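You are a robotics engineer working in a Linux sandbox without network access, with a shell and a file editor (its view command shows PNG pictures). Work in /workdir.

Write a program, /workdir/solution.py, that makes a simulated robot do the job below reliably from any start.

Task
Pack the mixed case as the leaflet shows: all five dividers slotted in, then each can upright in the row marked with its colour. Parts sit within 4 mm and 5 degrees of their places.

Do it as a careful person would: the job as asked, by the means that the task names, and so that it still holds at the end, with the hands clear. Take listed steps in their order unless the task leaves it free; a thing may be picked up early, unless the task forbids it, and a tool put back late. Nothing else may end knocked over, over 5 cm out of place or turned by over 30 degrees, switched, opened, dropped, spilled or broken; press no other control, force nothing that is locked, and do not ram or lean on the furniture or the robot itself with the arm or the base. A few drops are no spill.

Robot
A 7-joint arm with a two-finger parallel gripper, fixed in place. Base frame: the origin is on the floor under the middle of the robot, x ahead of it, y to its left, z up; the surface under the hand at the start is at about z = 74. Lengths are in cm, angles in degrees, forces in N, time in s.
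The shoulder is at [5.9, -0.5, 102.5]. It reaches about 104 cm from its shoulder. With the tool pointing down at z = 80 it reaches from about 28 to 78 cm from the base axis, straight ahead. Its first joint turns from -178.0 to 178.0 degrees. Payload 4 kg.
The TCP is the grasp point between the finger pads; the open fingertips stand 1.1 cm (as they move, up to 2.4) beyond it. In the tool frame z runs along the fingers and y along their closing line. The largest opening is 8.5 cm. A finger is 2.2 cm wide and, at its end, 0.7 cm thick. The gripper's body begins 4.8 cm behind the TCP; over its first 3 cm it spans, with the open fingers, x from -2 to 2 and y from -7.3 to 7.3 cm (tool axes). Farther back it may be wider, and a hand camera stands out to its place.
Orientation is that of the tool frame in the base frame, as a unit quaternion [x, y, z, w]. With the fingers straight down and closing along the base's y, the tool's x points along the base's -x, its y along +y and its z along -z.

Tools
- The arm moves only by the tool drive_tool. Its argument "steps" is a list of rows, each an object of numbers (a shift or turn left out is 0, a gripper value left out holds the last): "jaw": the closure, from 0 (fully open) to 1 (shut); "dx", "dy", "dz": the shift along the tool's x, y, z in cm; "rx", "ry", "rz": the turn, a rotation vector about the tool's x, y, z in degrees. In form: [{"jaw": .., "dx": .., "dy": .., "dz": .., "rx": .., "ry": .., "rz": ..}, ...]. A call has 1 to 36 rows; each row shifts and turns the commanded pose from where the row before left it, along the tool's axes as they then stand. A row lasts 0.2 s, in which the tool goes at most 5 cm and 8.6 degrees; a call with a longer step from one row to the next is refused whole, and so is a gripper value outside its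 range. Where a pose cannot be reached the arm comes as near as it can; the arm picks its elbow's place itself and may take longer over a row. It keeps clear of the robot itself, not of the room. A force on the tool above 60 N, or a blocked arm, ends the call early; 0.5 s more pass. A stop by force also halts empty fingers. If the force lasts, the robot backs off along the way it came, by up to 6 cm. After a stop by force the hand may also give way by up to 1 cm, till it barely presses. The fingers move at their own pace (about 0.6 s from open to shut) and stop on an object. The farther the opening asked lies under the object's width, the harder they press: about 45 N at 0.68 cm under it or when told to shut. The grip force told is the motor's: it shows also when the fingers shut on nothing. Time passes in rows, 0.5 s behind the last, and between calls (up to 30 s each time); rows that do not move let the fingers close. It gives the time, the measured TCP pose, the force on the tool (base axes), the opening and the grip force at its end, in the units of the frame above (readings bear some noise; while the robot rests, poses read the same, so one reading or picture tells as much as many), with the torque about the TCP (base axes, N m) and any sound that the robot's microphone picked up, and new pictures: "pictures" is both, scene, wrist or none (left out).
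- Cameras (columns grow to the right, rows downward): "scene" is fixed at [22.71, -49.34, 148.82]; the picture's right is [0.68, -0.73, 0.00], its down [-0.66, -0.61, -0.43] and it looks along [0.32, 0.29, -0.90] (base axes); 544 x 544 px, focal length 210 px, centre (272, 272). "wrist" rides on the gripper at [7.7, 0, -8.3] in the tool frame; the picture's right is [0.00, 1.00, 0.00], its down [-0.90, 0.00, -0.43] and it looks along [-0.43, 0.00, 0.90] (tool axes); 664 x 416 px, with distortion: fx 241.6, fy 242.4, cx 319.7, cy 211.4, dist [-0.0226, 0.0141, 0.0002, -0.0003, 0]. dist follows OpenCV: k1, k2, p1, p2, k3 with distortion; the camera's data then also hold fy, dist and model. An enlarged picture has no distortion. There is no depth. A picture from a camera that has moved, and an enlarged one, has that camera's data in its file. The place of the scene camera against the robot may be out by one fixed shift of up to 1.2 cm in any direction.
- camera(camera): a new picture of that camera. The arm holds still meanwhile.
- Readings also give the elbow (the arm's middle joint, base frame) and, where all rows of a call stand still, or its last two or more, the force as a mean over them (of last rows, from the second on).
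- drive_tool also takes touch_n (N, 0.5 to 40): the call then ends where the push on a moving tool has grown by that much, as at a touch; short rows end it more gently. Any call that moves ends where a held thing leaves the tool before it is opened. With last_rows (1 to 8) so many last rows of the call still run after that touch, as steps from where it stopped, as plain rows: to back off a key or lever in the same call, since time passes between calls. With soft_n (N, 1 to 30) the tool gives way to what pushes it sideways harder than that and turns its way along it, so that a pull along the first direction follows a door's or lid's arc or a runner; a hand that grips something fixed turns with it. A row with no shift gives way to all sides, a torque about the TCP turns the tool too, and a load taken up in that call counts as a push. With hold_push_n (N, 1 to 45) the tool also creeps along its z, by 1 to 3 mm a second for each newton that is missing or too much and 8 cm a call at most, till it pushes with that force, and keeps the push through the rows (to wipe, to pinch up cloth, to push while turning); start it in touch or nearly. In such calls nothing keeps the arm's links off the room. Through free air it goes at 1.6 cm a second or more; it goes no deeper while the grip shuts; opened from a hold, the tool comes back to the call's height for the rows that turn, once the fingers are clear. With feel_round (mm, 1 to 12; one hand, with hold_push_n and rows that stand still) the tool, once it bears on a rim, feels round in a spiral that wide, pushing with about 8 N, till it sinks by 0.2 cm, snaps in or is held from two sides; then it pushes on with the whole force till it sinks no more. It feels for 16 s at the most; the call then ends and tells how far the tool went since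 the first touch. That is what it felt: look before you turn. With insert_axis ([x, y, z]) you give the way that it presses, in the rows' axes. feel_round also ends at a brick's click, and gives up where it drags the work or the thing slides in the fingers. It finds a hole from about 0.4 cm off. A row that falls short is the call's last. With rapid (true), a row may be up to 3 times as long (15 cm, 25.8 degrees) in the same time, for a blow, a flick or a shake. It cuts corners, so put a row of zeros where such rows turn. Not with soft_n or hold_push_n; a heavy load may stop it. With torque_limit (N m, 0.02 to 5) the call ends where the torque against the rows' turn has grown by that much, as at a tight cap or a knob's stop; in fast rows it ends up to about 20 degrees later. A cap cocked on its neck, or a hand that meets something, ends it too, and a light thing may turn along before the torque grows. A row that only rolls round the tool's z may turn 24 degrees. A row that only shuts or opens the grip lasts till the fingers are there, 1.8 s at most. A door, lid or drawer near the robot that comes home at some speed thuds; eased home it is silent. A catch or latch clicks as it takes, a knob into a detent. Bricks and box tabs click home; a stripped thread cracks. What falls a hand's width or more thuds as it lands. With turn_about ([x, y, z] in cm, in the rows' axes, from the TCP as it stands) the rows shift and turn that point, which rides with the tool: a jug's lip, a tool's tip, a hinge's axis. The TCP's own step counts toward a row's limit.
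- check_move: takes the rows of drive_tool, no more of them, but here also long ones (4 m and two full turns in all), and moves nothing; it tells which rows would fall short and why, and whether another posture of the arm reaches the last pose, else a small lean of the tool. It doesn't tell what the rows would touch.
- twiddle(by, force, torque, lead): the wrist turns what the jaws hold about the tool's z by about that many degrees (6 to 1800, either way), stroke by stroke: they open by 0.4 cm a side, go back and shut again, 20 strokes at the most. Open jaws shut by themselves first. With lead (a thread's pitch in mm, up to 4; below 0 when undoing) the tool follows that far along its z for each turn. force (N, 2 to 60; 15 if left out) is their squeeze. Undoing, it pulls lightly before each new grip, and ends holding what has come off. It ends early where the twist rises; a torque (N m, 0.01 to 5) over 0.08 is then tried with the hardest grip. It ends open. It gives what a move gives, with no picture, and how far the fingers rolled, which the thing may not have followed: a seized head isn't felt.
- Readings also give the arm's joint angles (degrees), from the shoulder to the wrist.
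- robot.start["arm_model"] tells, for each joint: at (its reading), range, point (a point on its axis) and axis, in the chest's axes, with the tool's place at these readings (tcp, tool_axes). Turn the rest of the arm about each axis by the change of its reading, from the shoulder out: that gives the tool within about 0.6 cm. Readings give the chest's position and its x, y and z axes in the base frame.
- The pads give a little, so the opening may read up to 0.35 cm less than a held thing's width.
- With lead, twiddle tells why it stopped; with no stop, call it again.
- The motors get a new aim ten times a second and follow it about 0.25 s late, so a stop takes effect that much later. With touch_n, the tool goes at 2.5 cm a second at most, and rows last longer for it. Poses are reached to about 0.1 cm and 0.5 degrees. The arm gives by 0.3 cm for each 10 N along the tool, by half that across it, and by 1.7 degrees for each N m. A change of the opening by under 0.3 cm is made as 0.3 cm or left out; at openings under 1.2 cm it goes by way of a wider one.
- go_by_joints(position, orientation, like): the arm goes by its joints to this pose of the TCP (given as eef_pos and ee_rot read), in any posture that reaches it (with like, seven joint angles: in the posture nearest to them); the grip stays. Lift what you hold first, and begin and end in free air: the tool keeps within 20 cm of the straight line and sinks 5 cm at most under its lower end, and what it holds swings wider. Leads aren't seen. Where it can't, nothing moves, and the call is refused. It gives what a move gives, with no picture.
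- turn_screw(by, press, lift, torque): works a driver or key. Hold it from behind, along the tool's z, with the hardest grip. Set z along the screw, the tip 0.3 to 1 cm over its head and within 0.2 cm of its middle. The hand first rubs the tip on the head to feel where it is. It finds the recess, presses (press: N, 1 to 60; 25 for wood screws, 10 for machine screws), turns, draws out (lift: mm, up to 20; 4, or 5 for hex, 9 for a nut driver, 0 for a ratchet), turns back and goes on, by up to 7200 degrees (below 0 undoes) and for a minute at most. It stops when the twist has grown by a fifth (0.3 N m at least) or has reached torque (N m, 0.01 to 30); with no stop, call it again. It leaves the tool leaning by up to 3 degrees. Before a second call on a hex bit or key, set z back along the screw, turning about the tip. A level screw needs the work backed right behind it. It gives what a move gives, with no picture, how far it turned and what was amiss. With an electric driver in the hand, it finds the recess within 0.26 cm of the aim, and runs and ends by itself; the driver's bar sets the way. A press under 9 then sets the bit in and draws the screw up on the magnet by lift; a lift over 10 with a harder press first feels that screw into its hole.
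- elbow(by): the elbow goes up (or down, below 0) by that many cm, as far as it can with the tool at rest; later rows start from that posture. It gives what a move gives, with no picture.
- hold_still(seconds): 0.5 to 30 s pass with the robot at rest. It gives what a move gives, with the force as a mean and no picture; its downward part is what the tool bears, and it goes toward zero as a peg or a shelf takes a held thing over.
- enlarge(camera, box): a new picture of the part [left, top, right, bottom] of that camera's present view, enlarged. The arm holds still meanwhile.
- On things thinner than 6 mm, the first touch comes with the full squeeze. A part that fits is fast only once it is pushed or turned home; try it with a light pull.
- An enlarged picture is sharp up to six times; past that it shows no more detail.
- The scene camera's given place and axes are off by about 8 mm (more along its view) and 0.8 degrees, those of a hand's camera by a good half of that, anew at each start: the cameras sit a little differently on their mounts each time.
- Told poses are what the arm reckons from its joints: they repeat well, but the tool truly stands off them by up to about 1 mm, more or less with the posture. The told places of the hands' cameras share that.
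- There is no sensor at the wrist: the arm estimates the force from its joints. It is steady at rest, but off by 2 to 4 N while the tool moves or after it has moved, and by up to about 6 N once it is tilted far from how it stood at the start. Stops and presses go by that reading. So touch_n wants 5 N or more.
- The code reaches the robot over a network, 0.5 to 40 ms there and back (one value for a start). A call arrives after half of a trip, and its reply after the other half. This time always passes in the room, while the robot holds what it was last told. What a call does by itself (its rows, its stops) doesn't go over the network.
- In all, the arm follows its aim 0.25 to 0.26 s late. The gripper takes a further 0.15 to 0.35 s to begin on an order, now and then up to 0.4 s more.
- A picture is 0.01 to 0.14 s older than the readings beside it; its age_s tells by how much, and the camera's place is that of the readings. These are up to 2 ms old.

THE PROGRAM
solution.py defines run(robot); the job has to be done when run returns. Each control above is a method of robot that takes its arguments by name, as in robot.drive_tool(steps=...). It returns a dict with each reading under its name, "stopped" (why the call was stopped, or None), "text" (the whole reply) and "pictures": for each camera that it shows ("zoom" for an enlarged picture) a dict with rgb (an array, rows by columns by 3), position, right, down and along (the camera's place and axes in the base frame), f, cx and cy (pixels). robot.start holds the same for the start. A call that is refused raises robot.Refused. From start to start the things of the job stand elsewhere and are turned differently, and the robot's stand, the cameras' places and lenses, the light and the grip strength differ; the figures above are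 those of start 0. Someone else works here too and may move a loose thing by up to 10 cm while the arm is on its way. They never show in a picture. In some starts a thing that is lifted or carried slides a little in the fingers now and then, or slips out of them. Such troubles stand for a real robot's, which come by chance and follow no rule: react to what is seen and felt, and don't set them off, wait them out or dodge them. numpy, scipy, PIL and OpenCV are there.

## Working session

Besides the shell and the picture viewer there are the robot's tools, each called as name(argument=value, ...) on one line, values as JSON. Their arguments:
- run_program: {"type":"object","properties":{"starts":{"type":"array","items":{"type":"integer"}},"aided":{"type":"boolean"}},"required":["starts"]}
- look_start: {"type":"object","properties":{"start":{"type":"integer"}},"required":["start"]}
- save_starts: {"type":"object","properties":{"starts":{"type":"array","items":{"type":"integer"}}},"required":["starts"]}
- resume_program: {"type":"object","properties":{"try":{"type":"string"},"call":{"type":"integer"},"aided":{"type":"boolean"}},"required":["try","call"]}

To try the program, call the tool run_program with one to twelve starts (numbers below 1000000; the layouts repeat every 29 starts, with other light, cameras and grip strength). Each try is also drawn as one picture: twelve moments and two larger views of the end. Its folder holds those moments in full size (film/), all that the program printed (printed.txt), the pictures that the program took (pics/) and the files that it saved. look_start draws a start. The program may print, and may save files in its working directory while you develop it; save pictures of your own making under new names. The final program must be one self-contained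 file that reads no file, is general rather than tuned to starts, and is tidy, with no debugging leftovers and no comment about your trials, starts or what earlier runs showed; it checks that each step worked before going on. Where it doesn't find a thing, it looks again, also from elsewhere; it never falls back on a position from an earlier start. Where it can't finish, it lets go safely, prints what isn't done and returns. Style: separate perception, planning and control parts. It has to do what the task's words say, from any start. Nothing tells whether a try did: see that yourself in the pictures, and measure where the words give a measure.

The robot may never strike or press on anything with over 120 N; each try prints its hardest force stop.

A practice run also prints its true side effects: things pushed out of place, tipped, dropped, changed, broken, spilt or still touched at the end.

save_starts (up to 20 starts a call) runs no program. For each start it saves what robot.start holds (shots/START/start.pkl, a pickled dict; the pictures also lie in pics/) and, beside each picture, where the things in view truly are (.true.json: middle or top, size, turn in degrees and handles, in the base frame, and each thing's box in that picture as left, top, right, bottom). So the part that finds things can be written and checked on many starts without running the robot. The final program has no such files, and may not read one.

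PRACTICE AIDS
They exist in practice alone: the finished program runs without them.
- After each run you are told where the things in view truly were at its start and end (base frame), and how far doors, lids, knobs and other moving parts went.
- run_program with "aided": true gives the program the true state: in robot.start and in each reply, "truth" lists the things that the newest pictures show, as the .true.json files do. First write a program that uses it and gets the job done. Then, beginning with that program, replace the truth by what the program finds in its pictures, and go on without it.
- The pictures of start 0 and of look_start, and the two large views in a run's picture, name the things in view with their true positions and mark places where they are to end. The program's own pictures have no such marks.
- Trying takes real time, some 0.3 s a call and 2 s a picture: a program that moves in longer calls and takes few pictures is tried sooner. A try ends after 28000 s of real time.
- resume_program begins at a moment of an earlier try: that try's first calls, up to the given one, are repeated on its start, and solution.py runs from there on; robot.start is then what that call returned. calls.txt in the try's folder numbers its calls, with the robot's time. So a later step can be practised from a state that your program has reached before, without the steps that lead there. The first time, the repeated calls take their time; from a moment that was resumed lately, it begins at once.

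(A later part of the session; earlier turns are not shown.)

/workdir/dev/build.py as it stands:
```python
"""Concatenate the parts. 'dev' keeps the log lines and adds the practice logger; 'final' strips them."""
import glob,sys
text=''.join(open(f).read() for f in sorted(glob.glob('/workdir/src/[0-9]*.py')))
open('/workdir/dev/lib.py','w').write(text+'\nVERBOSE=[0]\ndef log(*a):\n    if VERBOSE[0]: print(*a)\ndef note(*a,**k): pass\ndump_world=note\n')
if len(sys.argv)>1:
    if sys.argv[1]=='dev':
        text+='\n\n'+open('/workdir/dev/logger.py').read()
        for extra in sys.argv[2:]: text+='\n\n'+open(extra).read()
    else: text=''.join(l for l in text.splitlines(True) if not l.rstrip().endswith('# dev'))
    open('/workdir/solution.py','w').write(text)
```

View /workdir/runs/026_start120/film.png

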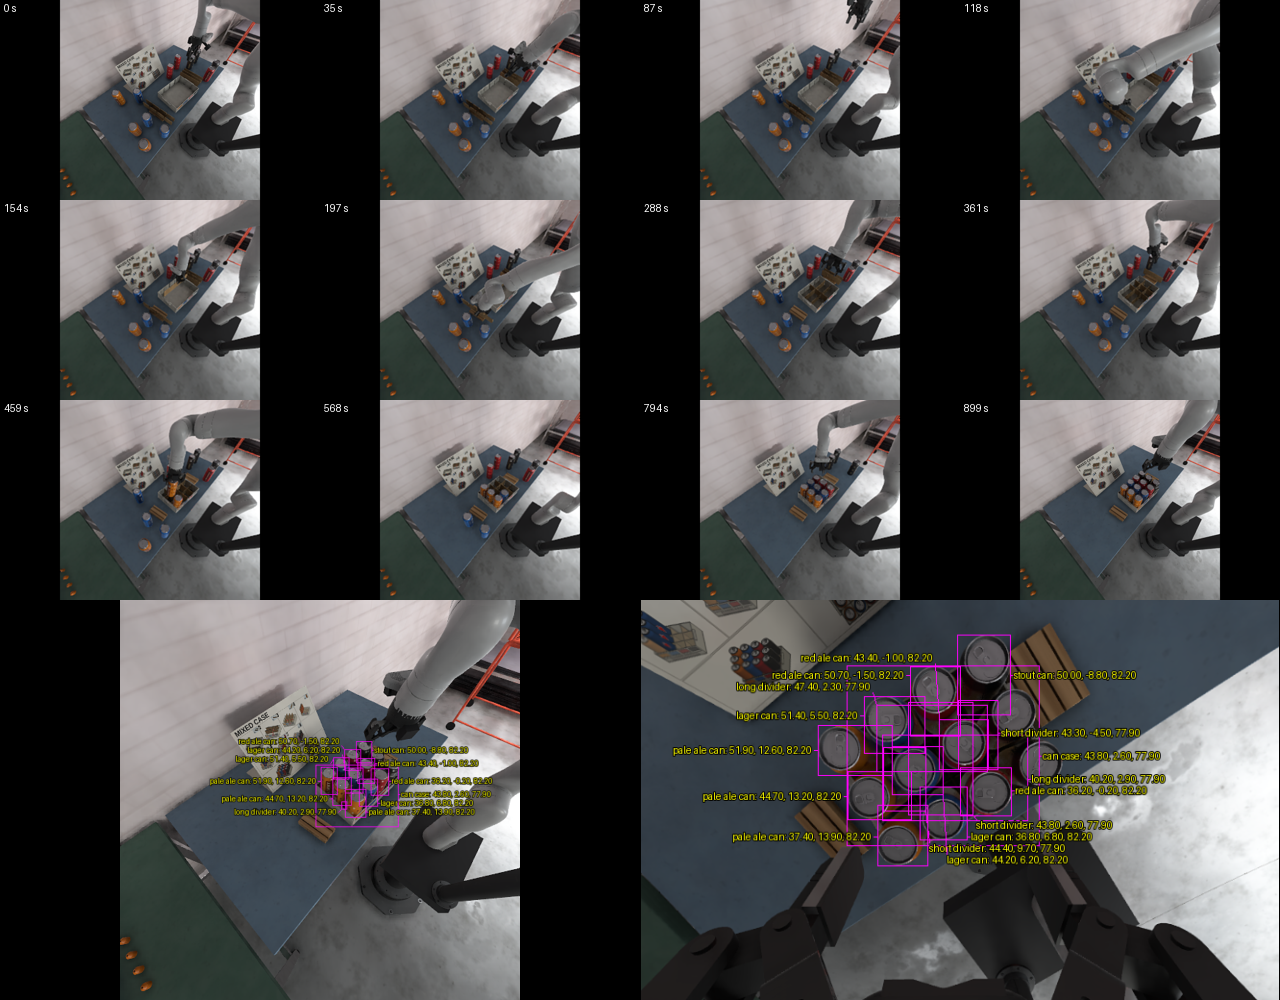

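```bash
cd /workdir; ls runs/026_start120 runs/026_start120/film; ls runs/026_start120/pics | tail -4; ls runs/026_start120/pics | wc -l; df -h /workdir | tail -1
```

```text
runs/026_start120:
calls.txt
film
film.png
pics
printed.txt
solution.py

runs/026_start120/film:
00_0s.png
01_35s.png
02_87s.png
03_118s.png
04_154s.png
05_197s.png
06_288s.png
07_361s.png
08_459s.png
09_568s.png
10_794s.png
11_899s.png
474_wrist.json
474_wrist.png
483_wrist.json
483_wrist.png
208
/dev/vda        252G  6.5G   75G   8% /
```

```bash
cd /workdir && cp solution.py dev/solution_026.py && python3 dev/build.py dev && wc -l solution.py && cd dev && python3 rep.py 024 2>&1 | cut -c1-200 | head -30
```

```text
2466 solution.py
== 024_start74 400 END 830.0 cpu 57 pics 89
  seat -0.02 0.57 -0.0 0.49 -0.01 -0.03 0.02 0.01 -0.01 -0.01 0.0 -0.0 -0.02 -0.01 -0.01 0.08 0.01 -0.01
  case err mean [-0.05 -0.13] sd [0.02 0.04] max 0.25
   325 PRINT Looking again: the black can slipped out of the fingers.
   400 PRINT The case is packed.
== 024_start87 348 END 731.2 cpu 45 pics 75
  seat 0.01 -0.03 0.01 -0.02 -0.03 -0.01 -0.03 0.03 -0.02 0.0 0.05 -0.03 -0.01 0.01 -0.07 -0.04 -0.04
  case err mean [-0.16 -0.05] sd [0.05 0.04] max 0.26
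   348 PRINT The case is packed.
== 024_start88 482 END 937.8 cpu 177 pics 177
  seat -0.01 -0.01 0.62 2.09
  case err mean [ 0.05 -0.06] sd [0.06 0.04] max 0.14
   148 PRINT Looking again: the short divider does not go in.
   250 PRINT Looking again: the short divider is not where it was seen.
   336 PRINT Looking again: the short divider is not where it was seen.
   399 PRINT Looking again: the short divider is not where it was seen.
   425 PRINT Looking again: no part that is left can be moved.
   455 PRINT Looking again: the short divider is not where it was seen.
   482 PRINT Not packed: orange can, orange can, orange can, blue can, blue can, blue can, red can, red can, red can, black can, black can, black can, sh
== 024_start89 355 END 710.5 cpu 44 pics 75
  seat 0.02 -0.01 -0.02 -0.01 -0.0 -0.03 0.01 0.02 0.01 0.0 -0.01 -0.0 -0.04 0.01 -0.02 -0.02 -0.02
  case err mean [ 0.05 -0.07] sd [0.06 0.05] max 0.21
   355 PRINT The case is packed.
== 024_start90 383 END 810.7 cpu 55 pics 88
  seat -0.02 -0.01 -0.06 -0.01 -0.0 0.22 -0.02 0.0 -0.01 0.01 0.01 0.0 -0.03 -0.03 0.0 0.12 0.02
  case err mean [-0.16  0.04] sd [0.04 0.02] max 0.22
   319 PRINT Looking again: the black can slipped out of the fingers.
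   383 PRINT The case is packed.
== 024_start91 362 END 746.5 cpu 50 pics 76
  seat 0.0 -0.0 0.02 -0.01 -0.01 0.02 -0.01 1.27 0.51 0.03 0.11 -0.01 0.02 -0.02 0.02 0.25 -0.02 -0.02
```

run_program(starts=[118,125,126,127,128,129,130,131,132,133,134,135], aided=true)

```text
start 118: the program ran to its end; ended at 769 s after 377 calls; force stops 0; side effects: none; picture: runs/027_start118/film.png
truly, at the start (base frame, cm): can case middle [47.4, -12.0, 77.9], turned -91.0 degrees; long divider middle [57.0, 13.1, 78.3], turned 5.0 degrees; long divider middle [57.3, 9.7, 78.3], turned 5.0 degrees; short divider middle [45.2, -33.1, 78.3], turned -1.0 degrees; short divider middle [45.1, -36.5, 78.3], turned -1.0 degrees; short divider middle [45.1, -39.9, 78.3], turned -1.0 degrees; pale ale can middle [50.9, 35.6, 81.8], turned -105.0 degrees; pale ale can middle [38.0, 35.6, 81.8], turned 60.0 degrees; pale ale can middle [69.8, 24.2, 81.8], turned -95.0 degrees; lager can middle [38.8, 23.6, 81.8], turned -39.0 degrees; lager can middle [58.8, 21.3, 81.8], turned -113.0 degrees; lager can middle [65.4, -12.3, 81.8], turned 155.0 degrees; red ale can middle [39.0, -49.0, 81.8], turned -70.0 degrees; red ale can middle [49.1, -47.5, 81.8], turned -108.0 degrees; red ale can middle [70.0, -24.2, 81.8], turned 151.0 degrees; stout can middle [38.6, -62.8, 81.8], turned 161.0 degrees
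truly, at the end (base frame, cm): can case middle [47.4, -12.4, 77.9], turned -91.0 degrees; long divider middle [43.8, -12.3, 77.9], turned 89.0 degrees; long divider middle [51.0, -12.4, 77.9], turned 89.0 degrees; short divider middle [47.5, -12.3, 77.9], turned -1.0 degrees; short divider middle [47.3, -19.6, 77.9], turned -1.0 degrees; short divider middle [47.5, -5.2, 77.9], turned -1.0 degrees; pale ale can middle [40.3, -1.4, 82.2], turned -90.0 degrees; pale ale can middle [47.6, -1.4, 82.2], turned 53.0 degrees; pale ale can middle [54.8, -1.7, 82.2], turned -109.0 degrees; lager can middle [40.2, -8.7, 82.2], turned -40.0 degrees; lager can middle [47.5, -8.8, 82.2], turned -114.0 degrees; lager can middle [54.6, -8.9, 82.2], turned 155.0 degrees; red ale can middle [40.2, -15.8, 82.2], turned -71.0 degrees; red ale can middle [47.4, -16.1, 82.2], turned -91.0 degrees; red ale can middle [54.5, -16.1, 82.2], turned 151.0 degrees; stout can middle [39.9, -23.1, 82.2], turned -125.0 degrees

start 125: the program ran to its end; ended at 734 s after 348 calls; force stops 0; side effects: none; picture: runs/027_start125/film.png
truly, at the start (base frame, cm): can case middle [50.6, -7.0, 77.9], turned -94.0 degrees; long divider middle [46.8, 16.6, 78.3], turned 1.0 degrees; long divider middle [46.9, 13.2, 78.3], turned 1.0 degrees; short divider middle [49.7, -29.5, 78.3], turned -15.0 degrees; short divider middle [48.8, -32.8, 78.3], turned -15.0 degrees; short divider middle [47.9, -36.1, 78.3], turned -15.0 degrees; pale ale can middle [40.5, 47.1, 81.8], turned 109.0 degrees; pale ale can middle [61.7, 39.7, 81.8], turned -62.0 degrees; pale ale can middle [49.6, 36.5, 81.8], turned 103.0 degrees; lager can middle [40.1, 27.1, 81.8], turned 12.0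 degrees; lager can middle [52.7, 25.1, 81.8], turned -98.0 degrees; lager can middle [71.6, 19.4, 81.8], turned -169.0 degrees; red ale can middle [37.9, -47.1, 81.8], turned 162.0 degrees; red ale can middle [69.0, -27.5, 81.8], turned 58.0 degrees; red ale can middle [73.1, -44.7, 81.8], turned -57.0 degrees; stout can middle [34.7, -59.2, 81.8], turned -174.0 degrees
truly, at the end (base frame, cm): can case middle [50.5, -7.1, 77.9], turned -94.0 degrees; long divider middle [46.9, -6.8, 77.9], turned 86.0 degrees; long divider middle [54.1, -7.3, 77.9], turned 86.0 degrees; short divider middle [50.5, -7.1, 77.9], turned -4.0 degrees; short divider middle [50.0, -14.3, 77.9], turned -4.0 degrees; short divider middle [51.1, 0.1, 77.9], turned -4.0 degrees; pale ale can middle [51.3, 3.8, 82.2], turned 105.0 degrees; pale ale can middle [58.5, 3.3, 82.2], turned -66.0 degrees; pale ale can middle [44.0, 4.3, 82.2], turned 98.0 degrees; lager can middle [43.5, -3.0, 82.2], turned 8.0 degrees; lager can middle [50.7, -3.4, 82.2], turned -102.0 degrees; lager can middle [58.0, -4.2, 82.2], turned -174.0 degrees; red ale can middle [43.1, -10.3, 82.2], turned 158.0 degrees; red ale can middle [50.2, -10.8, 82.2], turned 54.0 degrees; red ale can middle [57.5, -11.4, 82.2], turned 44.0 degrees; stout can middle [42.4, -17.4, 82.2], turned -179.0 degrees

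start 126: the program ran to its end; ended at 743 s after 348 calls; force stops 0; side effects: none; picture: runs/027_start126/film.png
truly, at the start (base frame, cm): can case middle [41.0, -2.3, 77.9], turned -89.0 degrees; long divider middle [48.5, 20.7, 78.3], turned -2.0 degrees; long divider middle [48.3, 17.3, 78.3], turned -2.0 degrees; short divider middle [42.1, -22.2, 78.3], turned -4.0 degrees; short divider middle [41.9, -25.6, 78.3], turned -4.0 degrees; short divider middle [41.6, -29.0, 78.3], turned -4.0 degrees; pale ale can middle [29.6, 46.9, 81.8], turned -10.0 degrees; pale ale can middle [47.0, 41.4, 81.8], turned -35.0 degrees; pale ale can middle [70.8, 38.7, 81.8], turned -92.0 degrees; lager can middle [28.6, 31.3, 81.8], turned -48.0 degrees; lager can middle [39.7, 29.3, 81.8], turned -107.0 degrees; lager can middle [60.7, 29.1, 81.8], turned -109.0 degrees; red ale can middle [29.5, -37.0, 81.8], turned 98.0 degrees; red ale can middle [41.1, -37.6, 81.8], turned -151.0 degrees; red ale can middle [58.9, -26.6, 81.8], turned 4.0 degrees; stout can middle [30.1, -52.4, 81.8], turned -79.0 degrees
truly, at the end (base frame, cm): can case middle [40.9, -2.2, 77.9], turned -89.0 degrees; long divider middle [37.3, -2.3, 77.9], turned -89.0 degrees; long divider middle [44.5, -2.1, 77.9], turned -89.0 degrees; short divider middle [40.9, -2.2, 77.9], turned 1.0 degrees; short divider middle [41.1, -9.4, 77.9], turned 1.0 degrees; short divider middle [40.8, 5.1, 77.9], turned 1.0 degrees; pale ale can middle [48.0, 8.7, 82.2], turned -9.0 degrees; pale ale can middle [40.6, 8.7, 82.2], turned -34.0 degrees; pale ale can middle [33.5, 8.6, 82.2], turned -166.0 degrees; lager can middle [48.1, 1.7, 82.2], turned -47.0 degrees; lager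 can middle [40.6, 1.6, 82.2], turned -105.0 degrees; lager can middle [33.5, 1.1, 82.2], turned -108.0 degrees; red ale can middle [48.1, -5.6, 82.2], turned 99.0 degrees; red ale can middle [40.9, -5.9, 82.2], turned -150.0 degrees; red ale can middle [33.8, -6.0, 82.2], turned 4.0 degrees; stout can middle [48.2, -12.6, 82.2], turned -77.0 degrees

start 127: the program ran to its end; ended at 764 s after 355 calls; force stops 0; side effects: none; picture: runs/027_start127/film.png
truly, at the start (base frame, cm): can case middle [54.8, 0.0, 77.9], turned 0.0 degrees; long divider middle [57.4, 18.6, 78.3], turned -1.0 degrees; long divider middle [57.3, 15.2, 78.3], turned -1.0 degrees; short divider middle [51.6, -23.2, 78.3], turned -25.0 degrees; short divider middle [50.2, -26.3, 78.3], turned -25.0 degrees; short divider middle [48.8, -29.4, 78.3], turned -25.0 degrees; pale ale can middle [43.7, 44.7, 81.8], turned -87.0 degrees; pale ale can middle [54.9, 41.9, 81.8], turned -153.0 degrees; pale ale can middle [68.1, 44.0, 81.8], turned -80.0 degrees; lager can middle [39.7, 34.6, 81.8], turned -132.0 degrees; lager can middle [50.6, 30.6, 81.8], turned -110.0 degrees; lager can middle [68.7, 29.0, 81.8], turned 131.0 degrees; red ale can middle [41.2, -40.9, 81.8], turned -149.0 degrees; red ale can middle [59.0, -43.1, 81.8], turned 26.0 degrees; red ale can middle [68.4, -22.4, 81.8], turned -116.0 degrees; stout can middle [38.7, -52.1, 81.8], turned -103.0 degrees
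truly, at the end (base frame, cm): can case middle [55.1, -0.1, 77.9], turned 1.0 degrees; long divider middle [55.0, 3.5, 77.9], turned 0.0 degrees; long divider middle [55.1, -3.7, 77.9], turned 0.0 degrees; short divider middle [55.0, -0.1, 77.9], turned -89.0 degrees; short divider middle [47.8, -0.1, 77.9], turned -90.0 degrees; short divider middle [62.3, -0.1, 77.9], turned -90.0 degrees; pale ale can middle [44.3, -7.4, 82.2], turned -87.0 degrees; pale ale can middle [44.2, -0.2, 82.2], turned -152.0 degrees; pale ale can middle [44.1, 6.9, 82.2], turned -154.0 degrees; lager can middle [51.4, 7.0, 82.2], turned -132.0 degrees; lager can middle [51.5, -0.2, 82.2], turned -110.0 degrees; lager can middle [51.3, -7.1, 82.2], turned 132.0 degrees; red ale can middle [58.7, 7.0, 82.2], turned -149.0 degrees; red ale can middle [58.7, -7.3, 82.2], turned 27.0 degrees; red ale can middle [58.8, 0.0, 82.2], turned -116.0 degrees; stout can middle [65.8, 7.0, 82.2], turned -102.0 degrees

start 128: the program ran to its end; ended at 775 s after 358 calls; force stops 0; side effects: none; picture: runs/027_start128/film.png
truly, at the start (base frame, cm): can case middle [46.0, -1.1, 77.9], turned 92.0 degrees; long divider middle [50.5, 21.9, 78.3], turned 0.0 degrees; long divider middle [50.5, 18.5, 78.3], turned 0.0 degrees; short divider middle [52.2, -22.6, 78.3], turned 2.0 degrees; short divider middle [52.4, -26.0, 78.3], turned 2.0 degrees; short divider middle [52.5, -29.4, 78.3], turned 2.0 degrees; pale ale can middle [48.8, 51.8, 81.8], turned 174.0 degrees; pale ale can middle [41.9, 42.3, 81.8], turned -16.0 degrees; pale ale can middle [61.4, 42.2, 81.8], turned 48.0 degrees; lager can middle [39.2, 31.9, 81.8], turned -122.0 degrees; lager can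 middle [51.8, 29.8, 81.8], turned -95.0 degrees; lager can middle [67.6, 27.5, 81.8], turned -85.0 degrees; red ale can middle [44.9, -37.3, 81.8], turned -88.0 degrees; red ale can middle [72.7, -33.7, 81.8], turned 124.0 degrees; red ale can middle [68.9, -9.4, 81.8], turned -30.0 degrees; stout can middle [38.3, -51.2, 81.8], turned 150.0 degrees
truly, at the end (base frame, cm): can case middle [45.9, -1.8, 77.9], turned 92.0 degrees; long divider middle [42.2, -2.0, 77.9], turned -88.0 degrees; long divider middle [49.5, -1.7, 77.9], turned -88.0 degrees; short divider middle [45.9, -1.9, 77.9], turned 2.0 degrees; short divider middle [46.1, -9.0, 77.9], turned 2.0 degrees; short divider middle [45.6, 5.3, 77.9], turned 2.0 degrees; pale ale can middle [46.2, -12.6, 82.2], turned 176.0 degrees; pale ale can middle [38.9, -12.8, 82.2], turned -15.0 degrees; pale ale can middle [53.3, -12.4, 82.2], turned 50.0 degrees; lager can middle [53.2, -5.2, 82.2], turned -165.0 degrees; lager can middle [46.0, -5.5, 82.2], turned -94.0 degrees; lager can middle [38.7, -5.6, 82.2], turned -84.0 degrees; red ale can middle [53.1, 1.8, 82.2], turned -86.0 degrees; red ale can middle [38.5, 1.3, 82.2], turned 126.0 degrees; red ale can middle [45.6, 1.5, 82.2], turned -28.0 degrees; stout can middle [52.6, 9.1, 82.2], turned 152.0 degrees

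start 129: the program ran to its end; ended at 781 s after 376 calls; force stops 0; side effects: none; picture: runs/027_start129/film.png
truly, at the start (base frame, cm): can case middle [52.9, -11.2, 77.9], turned -179.0 degrees; long divider middle [53.5, 11.7, 78.3], turned -5.0 degrees; long divider middle [53.2, 8.4, 78.3], turned -5.0 degrees; short divider middle [52.4, -32.5, 78.3], turned -2.0 degrees; short divider middle [52.3, -35.9, 78.3], turned -2.0 degrees; short divider middle [52.1, -39.3, 78.3], turned -2.0 degrees; pale ale can middle [38.8, 42.3, 81.8], turned -70.0 degrees; pale ale can middle [75.9, 22.1, 81.8], turned 95.0 degrees; pale ale can middle [59.5, 38.0, 81.8], turned 98.0 degrees; lager can middle [39.1, 19.2, 81.8], turned 102.0 degrees; lager can middle [48.2, 22.6, 81.8], turned -95.0 degrees; lager can middle [62.4, 21.6, 81.8], turned -100.0 degrees; red ale can middle [41.4, -48.2, 81.8], turned -97.0 degrees; red ale can middle [69.6, -30.4, 81.8], turned 107.0 degrees; red ale can middle [33.8, -35.9, 81.8], turned -70.0 degrees; stout can middle [42.0, -59.4, 81.8], turned 166.0 degrees
truly, at the end (base frame, cm): can case middle [52.8, -10.7, 77.9], turned -179.0 degrees; long divider middle [52.7, -7.0, 77.9], turned 1.0 degrees; long divider middle [52.9, -14.3, 77.9], turned 1.0 degrees; short divider middle [52.9, -10.7, 77.9], turned -89.0 degrees; short divider middle [45.6, -10.8, 77.9], turned -89.0 degrees; short divider middle [59.9, -10.5, 77.9], turned -89.0 degrees; pale ale can middle [63.5, -3.2, 82.2], turned -129.0 degrees; pale ale can middle [63.5, -17.7, 82.2], turned 95.0 degrees; pale ale can middle [63.7, -10.4, 82.2], turned 54.0 degrees; lager can middle [56.3, -3.3, 82.2], turned 103.0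 degrees; lager can middle [56.3, -10.5, 82.2], turned -124.0 degrees; lager can middle [56.4, -17.9, 82.2], turned -99.0 degrees; red ale can middle [49.1, -10.9, 82.2], turned -96.0 degrees; red ale can middle [49.2, -18.1, 82.2], turned 139.0 degrees; red ale can middle [49.3, -3.6, 82.2], turned -69.0 degrees; stout can middle [42.1, -10.7, 82.2], turned 167.0 degrees

start 130: the program ran to its end; ended at 1163 s after 603 calls; force stops 0; side effects: none; picture: runs/027_start130/film.png
truly, at the start (base frame, cm): can case middle [39.6, -16.6, 77.9], turned -97.0 degrees; long divider middle [45.4, 8.1, 78.3], turned -3.0 degrees; long divider middle [45.2, 4.7, 78.3], turned -3.0 degrees; short divider middle [41.6, -37.0, 78.3], turned 2.0 degrees; short divider middle [41.7, -40.4, 78.3], turned 2.0 degrees; short divider middle [41.8, -43.8, 78.3], turned 2.0 degrees; pale ale can middle [28.9, 31.5, 81.8], turned 157.0 degrees; pale ale can middle [39.5, 27.2, 81.8], turned -50.0 degrees; pale ale can middle [59.2, 16.9, 81.8], turned 7.0 degrees; lager can middle [28.8, 15.3, 81.8], turned -126.0 degrees; lager can middle [40.0, 16.0, 81.8], turned -92.0 degrees; lager can middle [58.6, -12.1, 81.8], turned 109.0 degrees; red ale can middle [29.1, -52.6, 81.8], turned 156.0 degrees; red ale can middle [44.1, -54.6, 81.8], turned -120.0 degrees; red ale can middle [59.1, -23.8, 81.8], turned -49.0 degrees; stout can middle [28.3, -75.6, 81.8], turned -99.0 degrees
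truly, at the end (base frame, cm): can case middle [38.9, -14.9, 77.9], turned -95.0 degrees; long divider middle [35.2, -14.5, 77.9], turned 85.0 degrees; long divider middle [42.4, -15.2, 77.9], turned 85.0 degrees; short divider middle [38.9, -14.9, 77.9], turned -5.0 degrees; short divider middle [38.2, -21.9, 77.9], turned -5.0 degrees; short divider middle [39.5, -7.6, 77.9], turned 175.0 degrees; pale ale can middle [46.9, -4.9, 82.2], turned 88.0 degrees; pale ale can middle [39.9, -4.2, 82.2], turned -59.0 degrees; pale ale can middle [32.6, -3.3, 82.2], turned -34.0 degrees; lager can middle [46.2, -11.9, 82.2], turned -131.0 degrees; lager can middle [39.2, -11.1, 82.2], turned -94.0 degrees; lager can middle [32.0, -10.6, 82.2], turned 104.0 degrees; red ale can middle [45.6, -19.1, 82.2], turned 150.0 degrees; red ale can middle [31.2, -17.6, 82.2], turned -103.0 degrees; red ale can middle [38.3, -18.3, 82.2], turned -54.0 degrees; stout can middle [44.9, -26.2, 82.2], turned -104.0 degrees

start 131: the program ran to its end; ended at 738 s after 351 calls; force stops 0; side effects: none; picture: runs/027_start131/film.png
truly, at the start (base frame, cm): can case middle [49.1, -12.4, 77.9], turned -178.0 degrees; long divider middle [42.7, 7.7, 78.3], turned 3.0 degrees; long divider middle [42.9, 4.3, 78.3], turned 3.0 degrees; short divider middle [45.9, -30.9, 78.3], turned -6.0 degrees; short divider middle [45.6, -34.3, 78.3], turned -6.0 degrees; short divider middle [45.3, -37.7, 78.3], turned -6.0 degrees; pale ale can middle [38.7, 34.4, 81.8], turned 134.0 degrees; pale ale can middle [53.2, 31.5, 81.8], turned 50.0 degrees; pale ale can middle [61.5, 20.4, 81.8], turned 142.0 degrees; lager can middle [34.5, 19.9, 81.8], turned -130.0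 degrees; lager can middle [48.6, 19.7, 81.8], turned -118.0 degrees; lager can middle [65.1, 6.3, 81.8], turned 8.0 degrees; red ale can middle [30.1, -46.8, 81.8], turned 112.0 degrees; red ale can middle [42.1, -50.4, 81.8], turned 148.0 degrees; red ale can middle [64.5, -41.1, 81.8], turned 24.0 degrees; stout can middle [42.8, -69.4, 81.8], turned 30.0 degrees
truly, at the end (base frame, cm): can case middle [49.5, -12.9, 77.9], turned -178.0 degrees; long divider middle [49.4, -9.4, 77.9], turned 2.0 degrees; long divider middle [49.6, -16.6, 77.9], turned 2.0 degrees; short divider middle [49.5, -13.0, 77.9], turned -88.0 degrees; short divider middle [42.3, -13.2, 77.9], turned -88.0 degrees; short divider middle [56.7, -12.7, 77.9], turned -88.0 degrees; pale ale can middle [60.1, -5.4, 82.2], turned 92.0 degrees; pale ale can middle [60.4, -12.6, 82.2], turned 23.0 degrees; pale ale can middle [60.6, -19.8, 82.2], turned 111.0 degrees; lager can middle [53.0, -5.6, 82.2], turned -128.0 degrees; lager can middle [53.2, -12.8, 82.2], turned -146.0 degrees; lager can middle [53.5, -20.0, 82.2], turned 9.0 degrees; red ale can middle [45.6, -5.9, 82.2], turned 113.0 degrees; red ale can middle [46.0, -13.2, 82.2], turned 150.0 degrees; red ale can middle [46.2, -20.4, 82.2], turned 102.0 degrees; stout can middle [38.8, -13.5, 82.2], turned 108.0 degrees

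start 132: the program ran to its end; ended at 772 s after 367 calls; force stops 0; side effects: none; picture: runs/027_start132/film.png
truly, at the start (base frame, cm): can case middle [35.0, -12.1, 77.9], turned -87.0 degrees; long divider middle [38.4, 11.7, 78.3], turned 0.0 degrees; long divider middle [38.4, 8.3, 78.3], turned 0.0 degrees; short divider middle [44.9, -33.0, 78.3], turned 2.0 degrees; short divider middle [45.0, -36.4, 78.3], turned 2.0 degrees; short divider middle [45.1, -39.8, 78.3], turned 2.0 degrees; pale ale can middle [40.0, 41.1, 81.8], turned -153.0 degrees; pale ale can middle [39.2, 29.4, 81.8], turned 104.0 degrees; pale ale can middle [57.1, 31.1, 81.8], turned 81.0 degrees; lager can middle [29.8, 19.8, 81.8], turned -85.0 degrees; lager can middle [58.2, -7.6, 81.8], turned 23.0 degrees; lager can middle [52.9, 19.5, 81.8], turned -109.0 degrees; red ale can middle [27.9, -48.3, 81.8], turned -58.0 degrees; red ale can middle [28.5, -66.6, 81.8], turned -92.0 degrees; red ale can middle [54.4, -69.6, 81.8], turned 166.0 degrees; stout can middle [39.4, -49.3, 81.8], turned 29.0 degrees
truly, at the end (base frame, cm): can case middle [34.6, -12.2, 77.9], turned -87.0 degrees; long divider middle [30.9, -12.4, 77.9], turned -87.0 degrees; long divider middle [38.1, -12.0, 77.9], turned -87.0 degrees; short divider middle [34.5, -12.1, 77.9], turned 3.0 degrees; short divider middle [34.9, -19.3, 77.9], turned 3.0 degrees; short divider middle [34.2, -5.0, 77.9], turned 3.0 degrees; pale ale can middle [33.8, -1.5, 82.2], turned -150.0 degrees; pale ale can middle [40.9, -0.9, 82.2], turned 61.0 degrees; pale ale can middle [26.7, -1.8, 82.2], turned 114.0 degrees; lager can middle [41.4, -8.2, 82.2], turned -82.0 degrees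; lager can middle [27.1, -9.1, 82.2], turned 26.0 degrees; lager can middle [34.2, -8.5, 82.2], turned -106.0 degrees; red ale can middle [34.5, -15.7, 82.2], turned -55.0 degrees; red ale can middle [27.5, -16.0, 82.2], turned -14.0 degrees; red ale can middle [42.0, -15.2, 82.2], turned 94.0 degrees; stout can middle [42.2, -22.4, 82.2], turned 32.0 degrees

start 133: the program ran to its end; ended at 811 s after 389 calls; force stops 0; side effects: none; picture: runs/027_start133/film.png
truly, at the start (base frame, cm): can case middle [41.1, -6.6, 77.9], turned -94.0 degrees; long divider middle [40.5, 16.9, 78.3], turned 0.0 degrees; long divider middle [40.5, 13.5, 78.3], turned 0.0 degrees; short divider middle [37.9, -28.5, 78.3], turned 2.0 degrees; short divider middle [38.0, -31.9, 78.3], turned 2.0 degrees; short divider middle [38.1, -35.3, 78.3], turned 2.0 degrees; pale ale can middle [26.3, 48.9, 81.8], turned 63.0 degrees; pale ale can middle [42.9, 37.0, 81.8], turned -10.0 degrees; pale ale can middle [55.6, 47.0, 81.8], turned 56.0 degrees; lager can middle [28.9, 32.7, 81.8], turned -65.0 degrees; lager can middle [45.7, 24.7, 81.8], turned -122.0 degrees; lager can middle [58.2, 26.6, 81.8], turned 29.0 degrees; red ale can middle [33.3, -45.6, 81.8], turned -79.0 degrees; red ale can middle [58.4, -44.2, 81.8], turned 7.0 degrees; red ale can middle [47.6, -44.4, 81.8], turned -128.0 degrees; stout can middle [40.0, -60.0, 81.8], turned 56.0 degrees
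truly, at the end (base frame, cm): can case middle [40.9, -7.1, 77.9], turned -94.0 degrees; long divider middle [37.3, -6.9, 77.9], turned 86.0 degrees; long divider middle [44.5, -7.3, 77.9], turned 86.0 degrees; short divider middle [40.9, -7.2, 77.9], turned -4.0 degrees; short divider middle [40.4, -14.3, 77.9], turned -4.0 degrees; short divider middle [41.4, 0.0, 77.9], turned -4.0 degrees; pale ale can middle [41.6, 3.5, 82.2], turned 60.0 degrees; pale ale can middle [48.6, 3.0, 82.2], turned -14.0 degrees; pale ale can middle [34.4, 4.0, 82.2], turned 68.0 degrees; lager can middle [48.1, -4.0, 82.2], turned -75.0 degrees; lager can middle [41.1, -3.7, 82.2], turned -128.0 degrees; lager can middle [33.9, -3.1, 82.2], turned 32.0 degrees; red ale can middle [47.8, -11.4, 82.2], turned -83.0 degrees; red ale can middle [33.3, -10.4, 82.2], turned -1.0 degrees; red ale can middle [40.7, -10.9, 82.2], turned -132.0 degrees; stout can middle [40.1, -17.9, 82.2], turned 37.0 degrees

start 134: the program ran to its end; ended at 800 s after 384 calls; force stops 1, the hardest at 60 N; side effects: none; picture: runs/027_start134/film.png
truly, at the start (base frame, cm): can case middle [49.5, -2.0, 77.9], turned -90.0 degrees; long divider middle [51.9, 20.9, 78.3], turned 0.0 degrees; long divider middle [51.9, 17.5, 78.3], turned 0.0 degrees; short divider middle [48.0, -22.2, 78.3], turned -3.0 degrees; short divider middle [47.9, -25.6, 78.3], turned -3.0 degrees; short divider middle [47.7, -29.0, 78.3], turned -3.0 degrees; pale ale can middle [39.0, 38.7, 81.8], turned 80.0 degrees; pale ale can middle [65.6, 39.1, 81.8], turned 160.0 degrees; pale ale can middle [66.2, 27.5, 81.8], turned -102.0 degrees; lager can middle [49.5, 44.7, 81.8], turned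 158.0 degrees; lager can middle [53.4, 31.4, 81.8], turned -143.0 degrees; lager can middle [69.9, -0.6, 81.8], turned -149.0 degrees; red ale can middle [40.1, -38.3, 81.8], turned -95.0 degrees; red ale can middle [55.7, -41.3, 81.8], turned -159.0 degrees; red ale can middle [65.9, -10.7, 81.8], turned -89.0 degrees; stout can middle [43.4, -50.9, 81.8], turned 165.0 degrees
truly, at the end (base frame, cm): can case middle [49.5, -2.0, 77.9], turned -90.0 degrees; long divider middle [53.1, -1.9, 77.9], turned 90.0 degrees; long divider middle [49.2, 17.7, 78.0], turned -179.0 degrees; short divider middle [48.0, -22.2, 78.3], turned -3.0 degrees; short divider middle [47.9, -25.6, 78.3], turned -3.0 degrees; short divider middle [47.7, -29.0, 78.3], turned -3.0 degrees; pale ale can middle [39.0, 38.7, 81.8], turned 80.0 degrees; pale ale can middle [65.6, 39.1, 81.8], turned 160.0 degrees; pale ale can middle [66.2, 27.5, 81.8], turned -102.0 degrees; lager can middle [49.5, 44.7, 81.8], turned 158.0 degrees; lager can middle [53.4, 31.4, 81.8], turned -143.0 degrees; lager can middle [69.9, -0.6, 81.8], turned -149.0 degrees; red ale can middle [40.1, -38.3, 81.8], turned -95.0 degrees; red ale can middle [55.7, -41.3, 81.8], turned -159.0 degrees; red ale can middle [65.9, -10.7, 81.8], turned -89.0 degrees; stout can middle [43.4, -50.9, 81.8], turned 165.0 degrees

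start 135: the program ran to its end; ended at 728 s after 348 calls; force stops 0; side effects: none; picture: runs/027_start135/film.png
truly, at the start (base frame, cm): can case middle [39.9, -6.2, 77.9], turned -92.0 degrees; long divider middle [40.5, 16.9, 78.3], turned 0.0 degrees; long divider middle [40.5, 13.5, 78.3], turned 0.0 degrees; short divider middle [43.7, -27.0, 78.3], turned 3.0 degrees; short divider middle [43.8, -30.4, 78.3], turned 3.0 degrees; short divider middle [44.0, -33.8, 78.3], turned 3.0 degrees; pale ale can middle [29.5, 44.6, 81.8], turned 100.0 degrees; pale ale can middle [40.2, 39.6, 81.8], turned 158.0 degrees; pale ale can middle [54.5, 39.9, 81.8], turned 72.0 degrees; lager can middle [28.3, 27.3, 81.8], turned 43.0 degrees; lager can middle [45.6, 23.5, 81.8], turned -89.0 degrees; lager can middle [60.2, 27.1, 81.8], turned 157.0 degrees; red ale can middle [30.7, -41.0, 81.8], turned 4.0 degrees; red ale can middle [59.1, -52.2, 81.8], turned -26.0 degrees; red ale can middle [59.9, -41.8, 81.8], turned 13.0 degrees; stout can middle [36.9, -53.0, 81.8], turned -73.0 degrees
truly, at the end (base frame, cm): can case middle [40.0, -6.4, 77.9], turned -92.0 degrees; long divider middle [36.4, -6.2, 77.9], turned 88.0 degrees; long divider middle [43.7, -6.5, 77.9], turned 88.0 degrees; short divider middle [40.0, -6.4, 77.9], turned -2.0 degrees; short divider middle [39.8, -13.5, 77.9], turned -2.0 degrees; short divider middle [40.3, 0.8, 77.9], turned -2.0 degrees; pale ale can middle [47.5, 4.1, 82.2], turned 99.0 degrees; pale ale can middle [40.4, 4.3, 82.2], turned 156.0 degrees; pale ale can middle [33.2, 4.6, 82.2], turned 85.0 degrees; lager can middle [47.4, -3.3, 82.2], turned 41.0 degrees; lager can middle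 [40.2, -2.7, 82.2], turned -92.0 degrees; lager can middle [32.8, -2.6, 82.2], turned 155.0 degrees; red ale can middle [47.0, -10.1, 82.2], turned 2.0 degrees; red ale can middle [32.7, -9.8, 82.2], turned 62.0 degrees; red ale can middle [39.9, -10.0, 82.2], turned 11.0 degrees; stout can middle [32.4, -17.0, 82.2], turned -75.0 degrees
```

```bash
cd /workdir/dev && python3 rep.py 027 2>&1 | grep -v "seat\|case err" | cut -c1-200; cat lg.sh
```

```text
== 027_start118 377 END 768.8 cpu 57 pics 88
   157 PRINT Looking again: the orange can slipped out of the fingers.
   377 PRINT The case is packed.
== 027_start125 348 END 734.4 cpu 54 pics 75
   348 PRINT The case is packed.
== 027_start126 348 END 743.4 cpu 53 pics 75
   348 PRINT The case is packed.
== 027_start127 355 END 763.8 cpu 51 pics 75
   355 PRINT The case is packed.
== 027_start128 358 END 775.0 cpu 48 pics 75
   358 PRINT The case is packed.
== 027_start129 376 END 780.6 cpu 55 pics 87
   201 PRINT Looking again: a orange can does not sit in its place.
   376 PRINT The case is packed.
== 027_start130 603 END 1163.2 cpu 95 pics 163
   136 PRINT Looking again: the short divider slipped out of the fingers.
   197 PRINT Looking again: the orange can slipped out of the fingers.
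   231 PRINT Looking again: the orange can slipped out of the fingers.
   335 PRINT Looking again: the blue can slipped out of the fingers.
   389 PRINT Looking again: the blue can does not go in.
   464 PRINT Looking again: the red can slipped out of the fingers.
   603 PRINT The case is packed.
== 027_start131 351 END 738.2 cpu 55 pics 75
   351 PRINT The case is packed.
== 027_start132 367 END 771.9 cpu 59 pics 76
   367 PRINT The case is packed.
== 027_start133 389 END 810.6 cpu 64 pics 88
   240 PRINT Looking again: the blue can slipped out of the fingers.
   389 PRINT The case is packed.
== 027_start134 384 END 799.8 cpu 163 pics 148
    39 PRINT Looking again: the long divider slipped out of the fingers.
   132 PRINT Looking again: the arm did not arrive (stopped in row 2: the force on the tool passed its limit at 60 N (the readings are from after the sto
   134 SOUND ['heard: thud']
   208 PRINT Looking again: the long divider is not where it was seen.
   301 PRINT Looking again: no part that is left can be moved.
   384 PRINT Not packed: short divider, short divider, short divider, orange can, orange can, orange can, blue can, blue can, blue can, red can, red can,
== 027_start135 348 END 727.5 cpu 54 pics 75
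   348 PRINT The case is packed.
#!/bin/bash
# lg.sh RUN [from to]: the log without the routine lines
awk -v a=${2:-0} -v b=${3:-99999} '$1+0>=a && $1+0<=b' /workdir/runs/$1/log.txt | grep -v "   at \|seated?\|   case \[\|^ *File\|^    \|case in place\|   lid \|measure \[" | sed 's/array//g; s/\(\.[0-9][0-9]\)[0-9]*/\1/g; s/  */ /g' | cut -c1-${W:-210}
```

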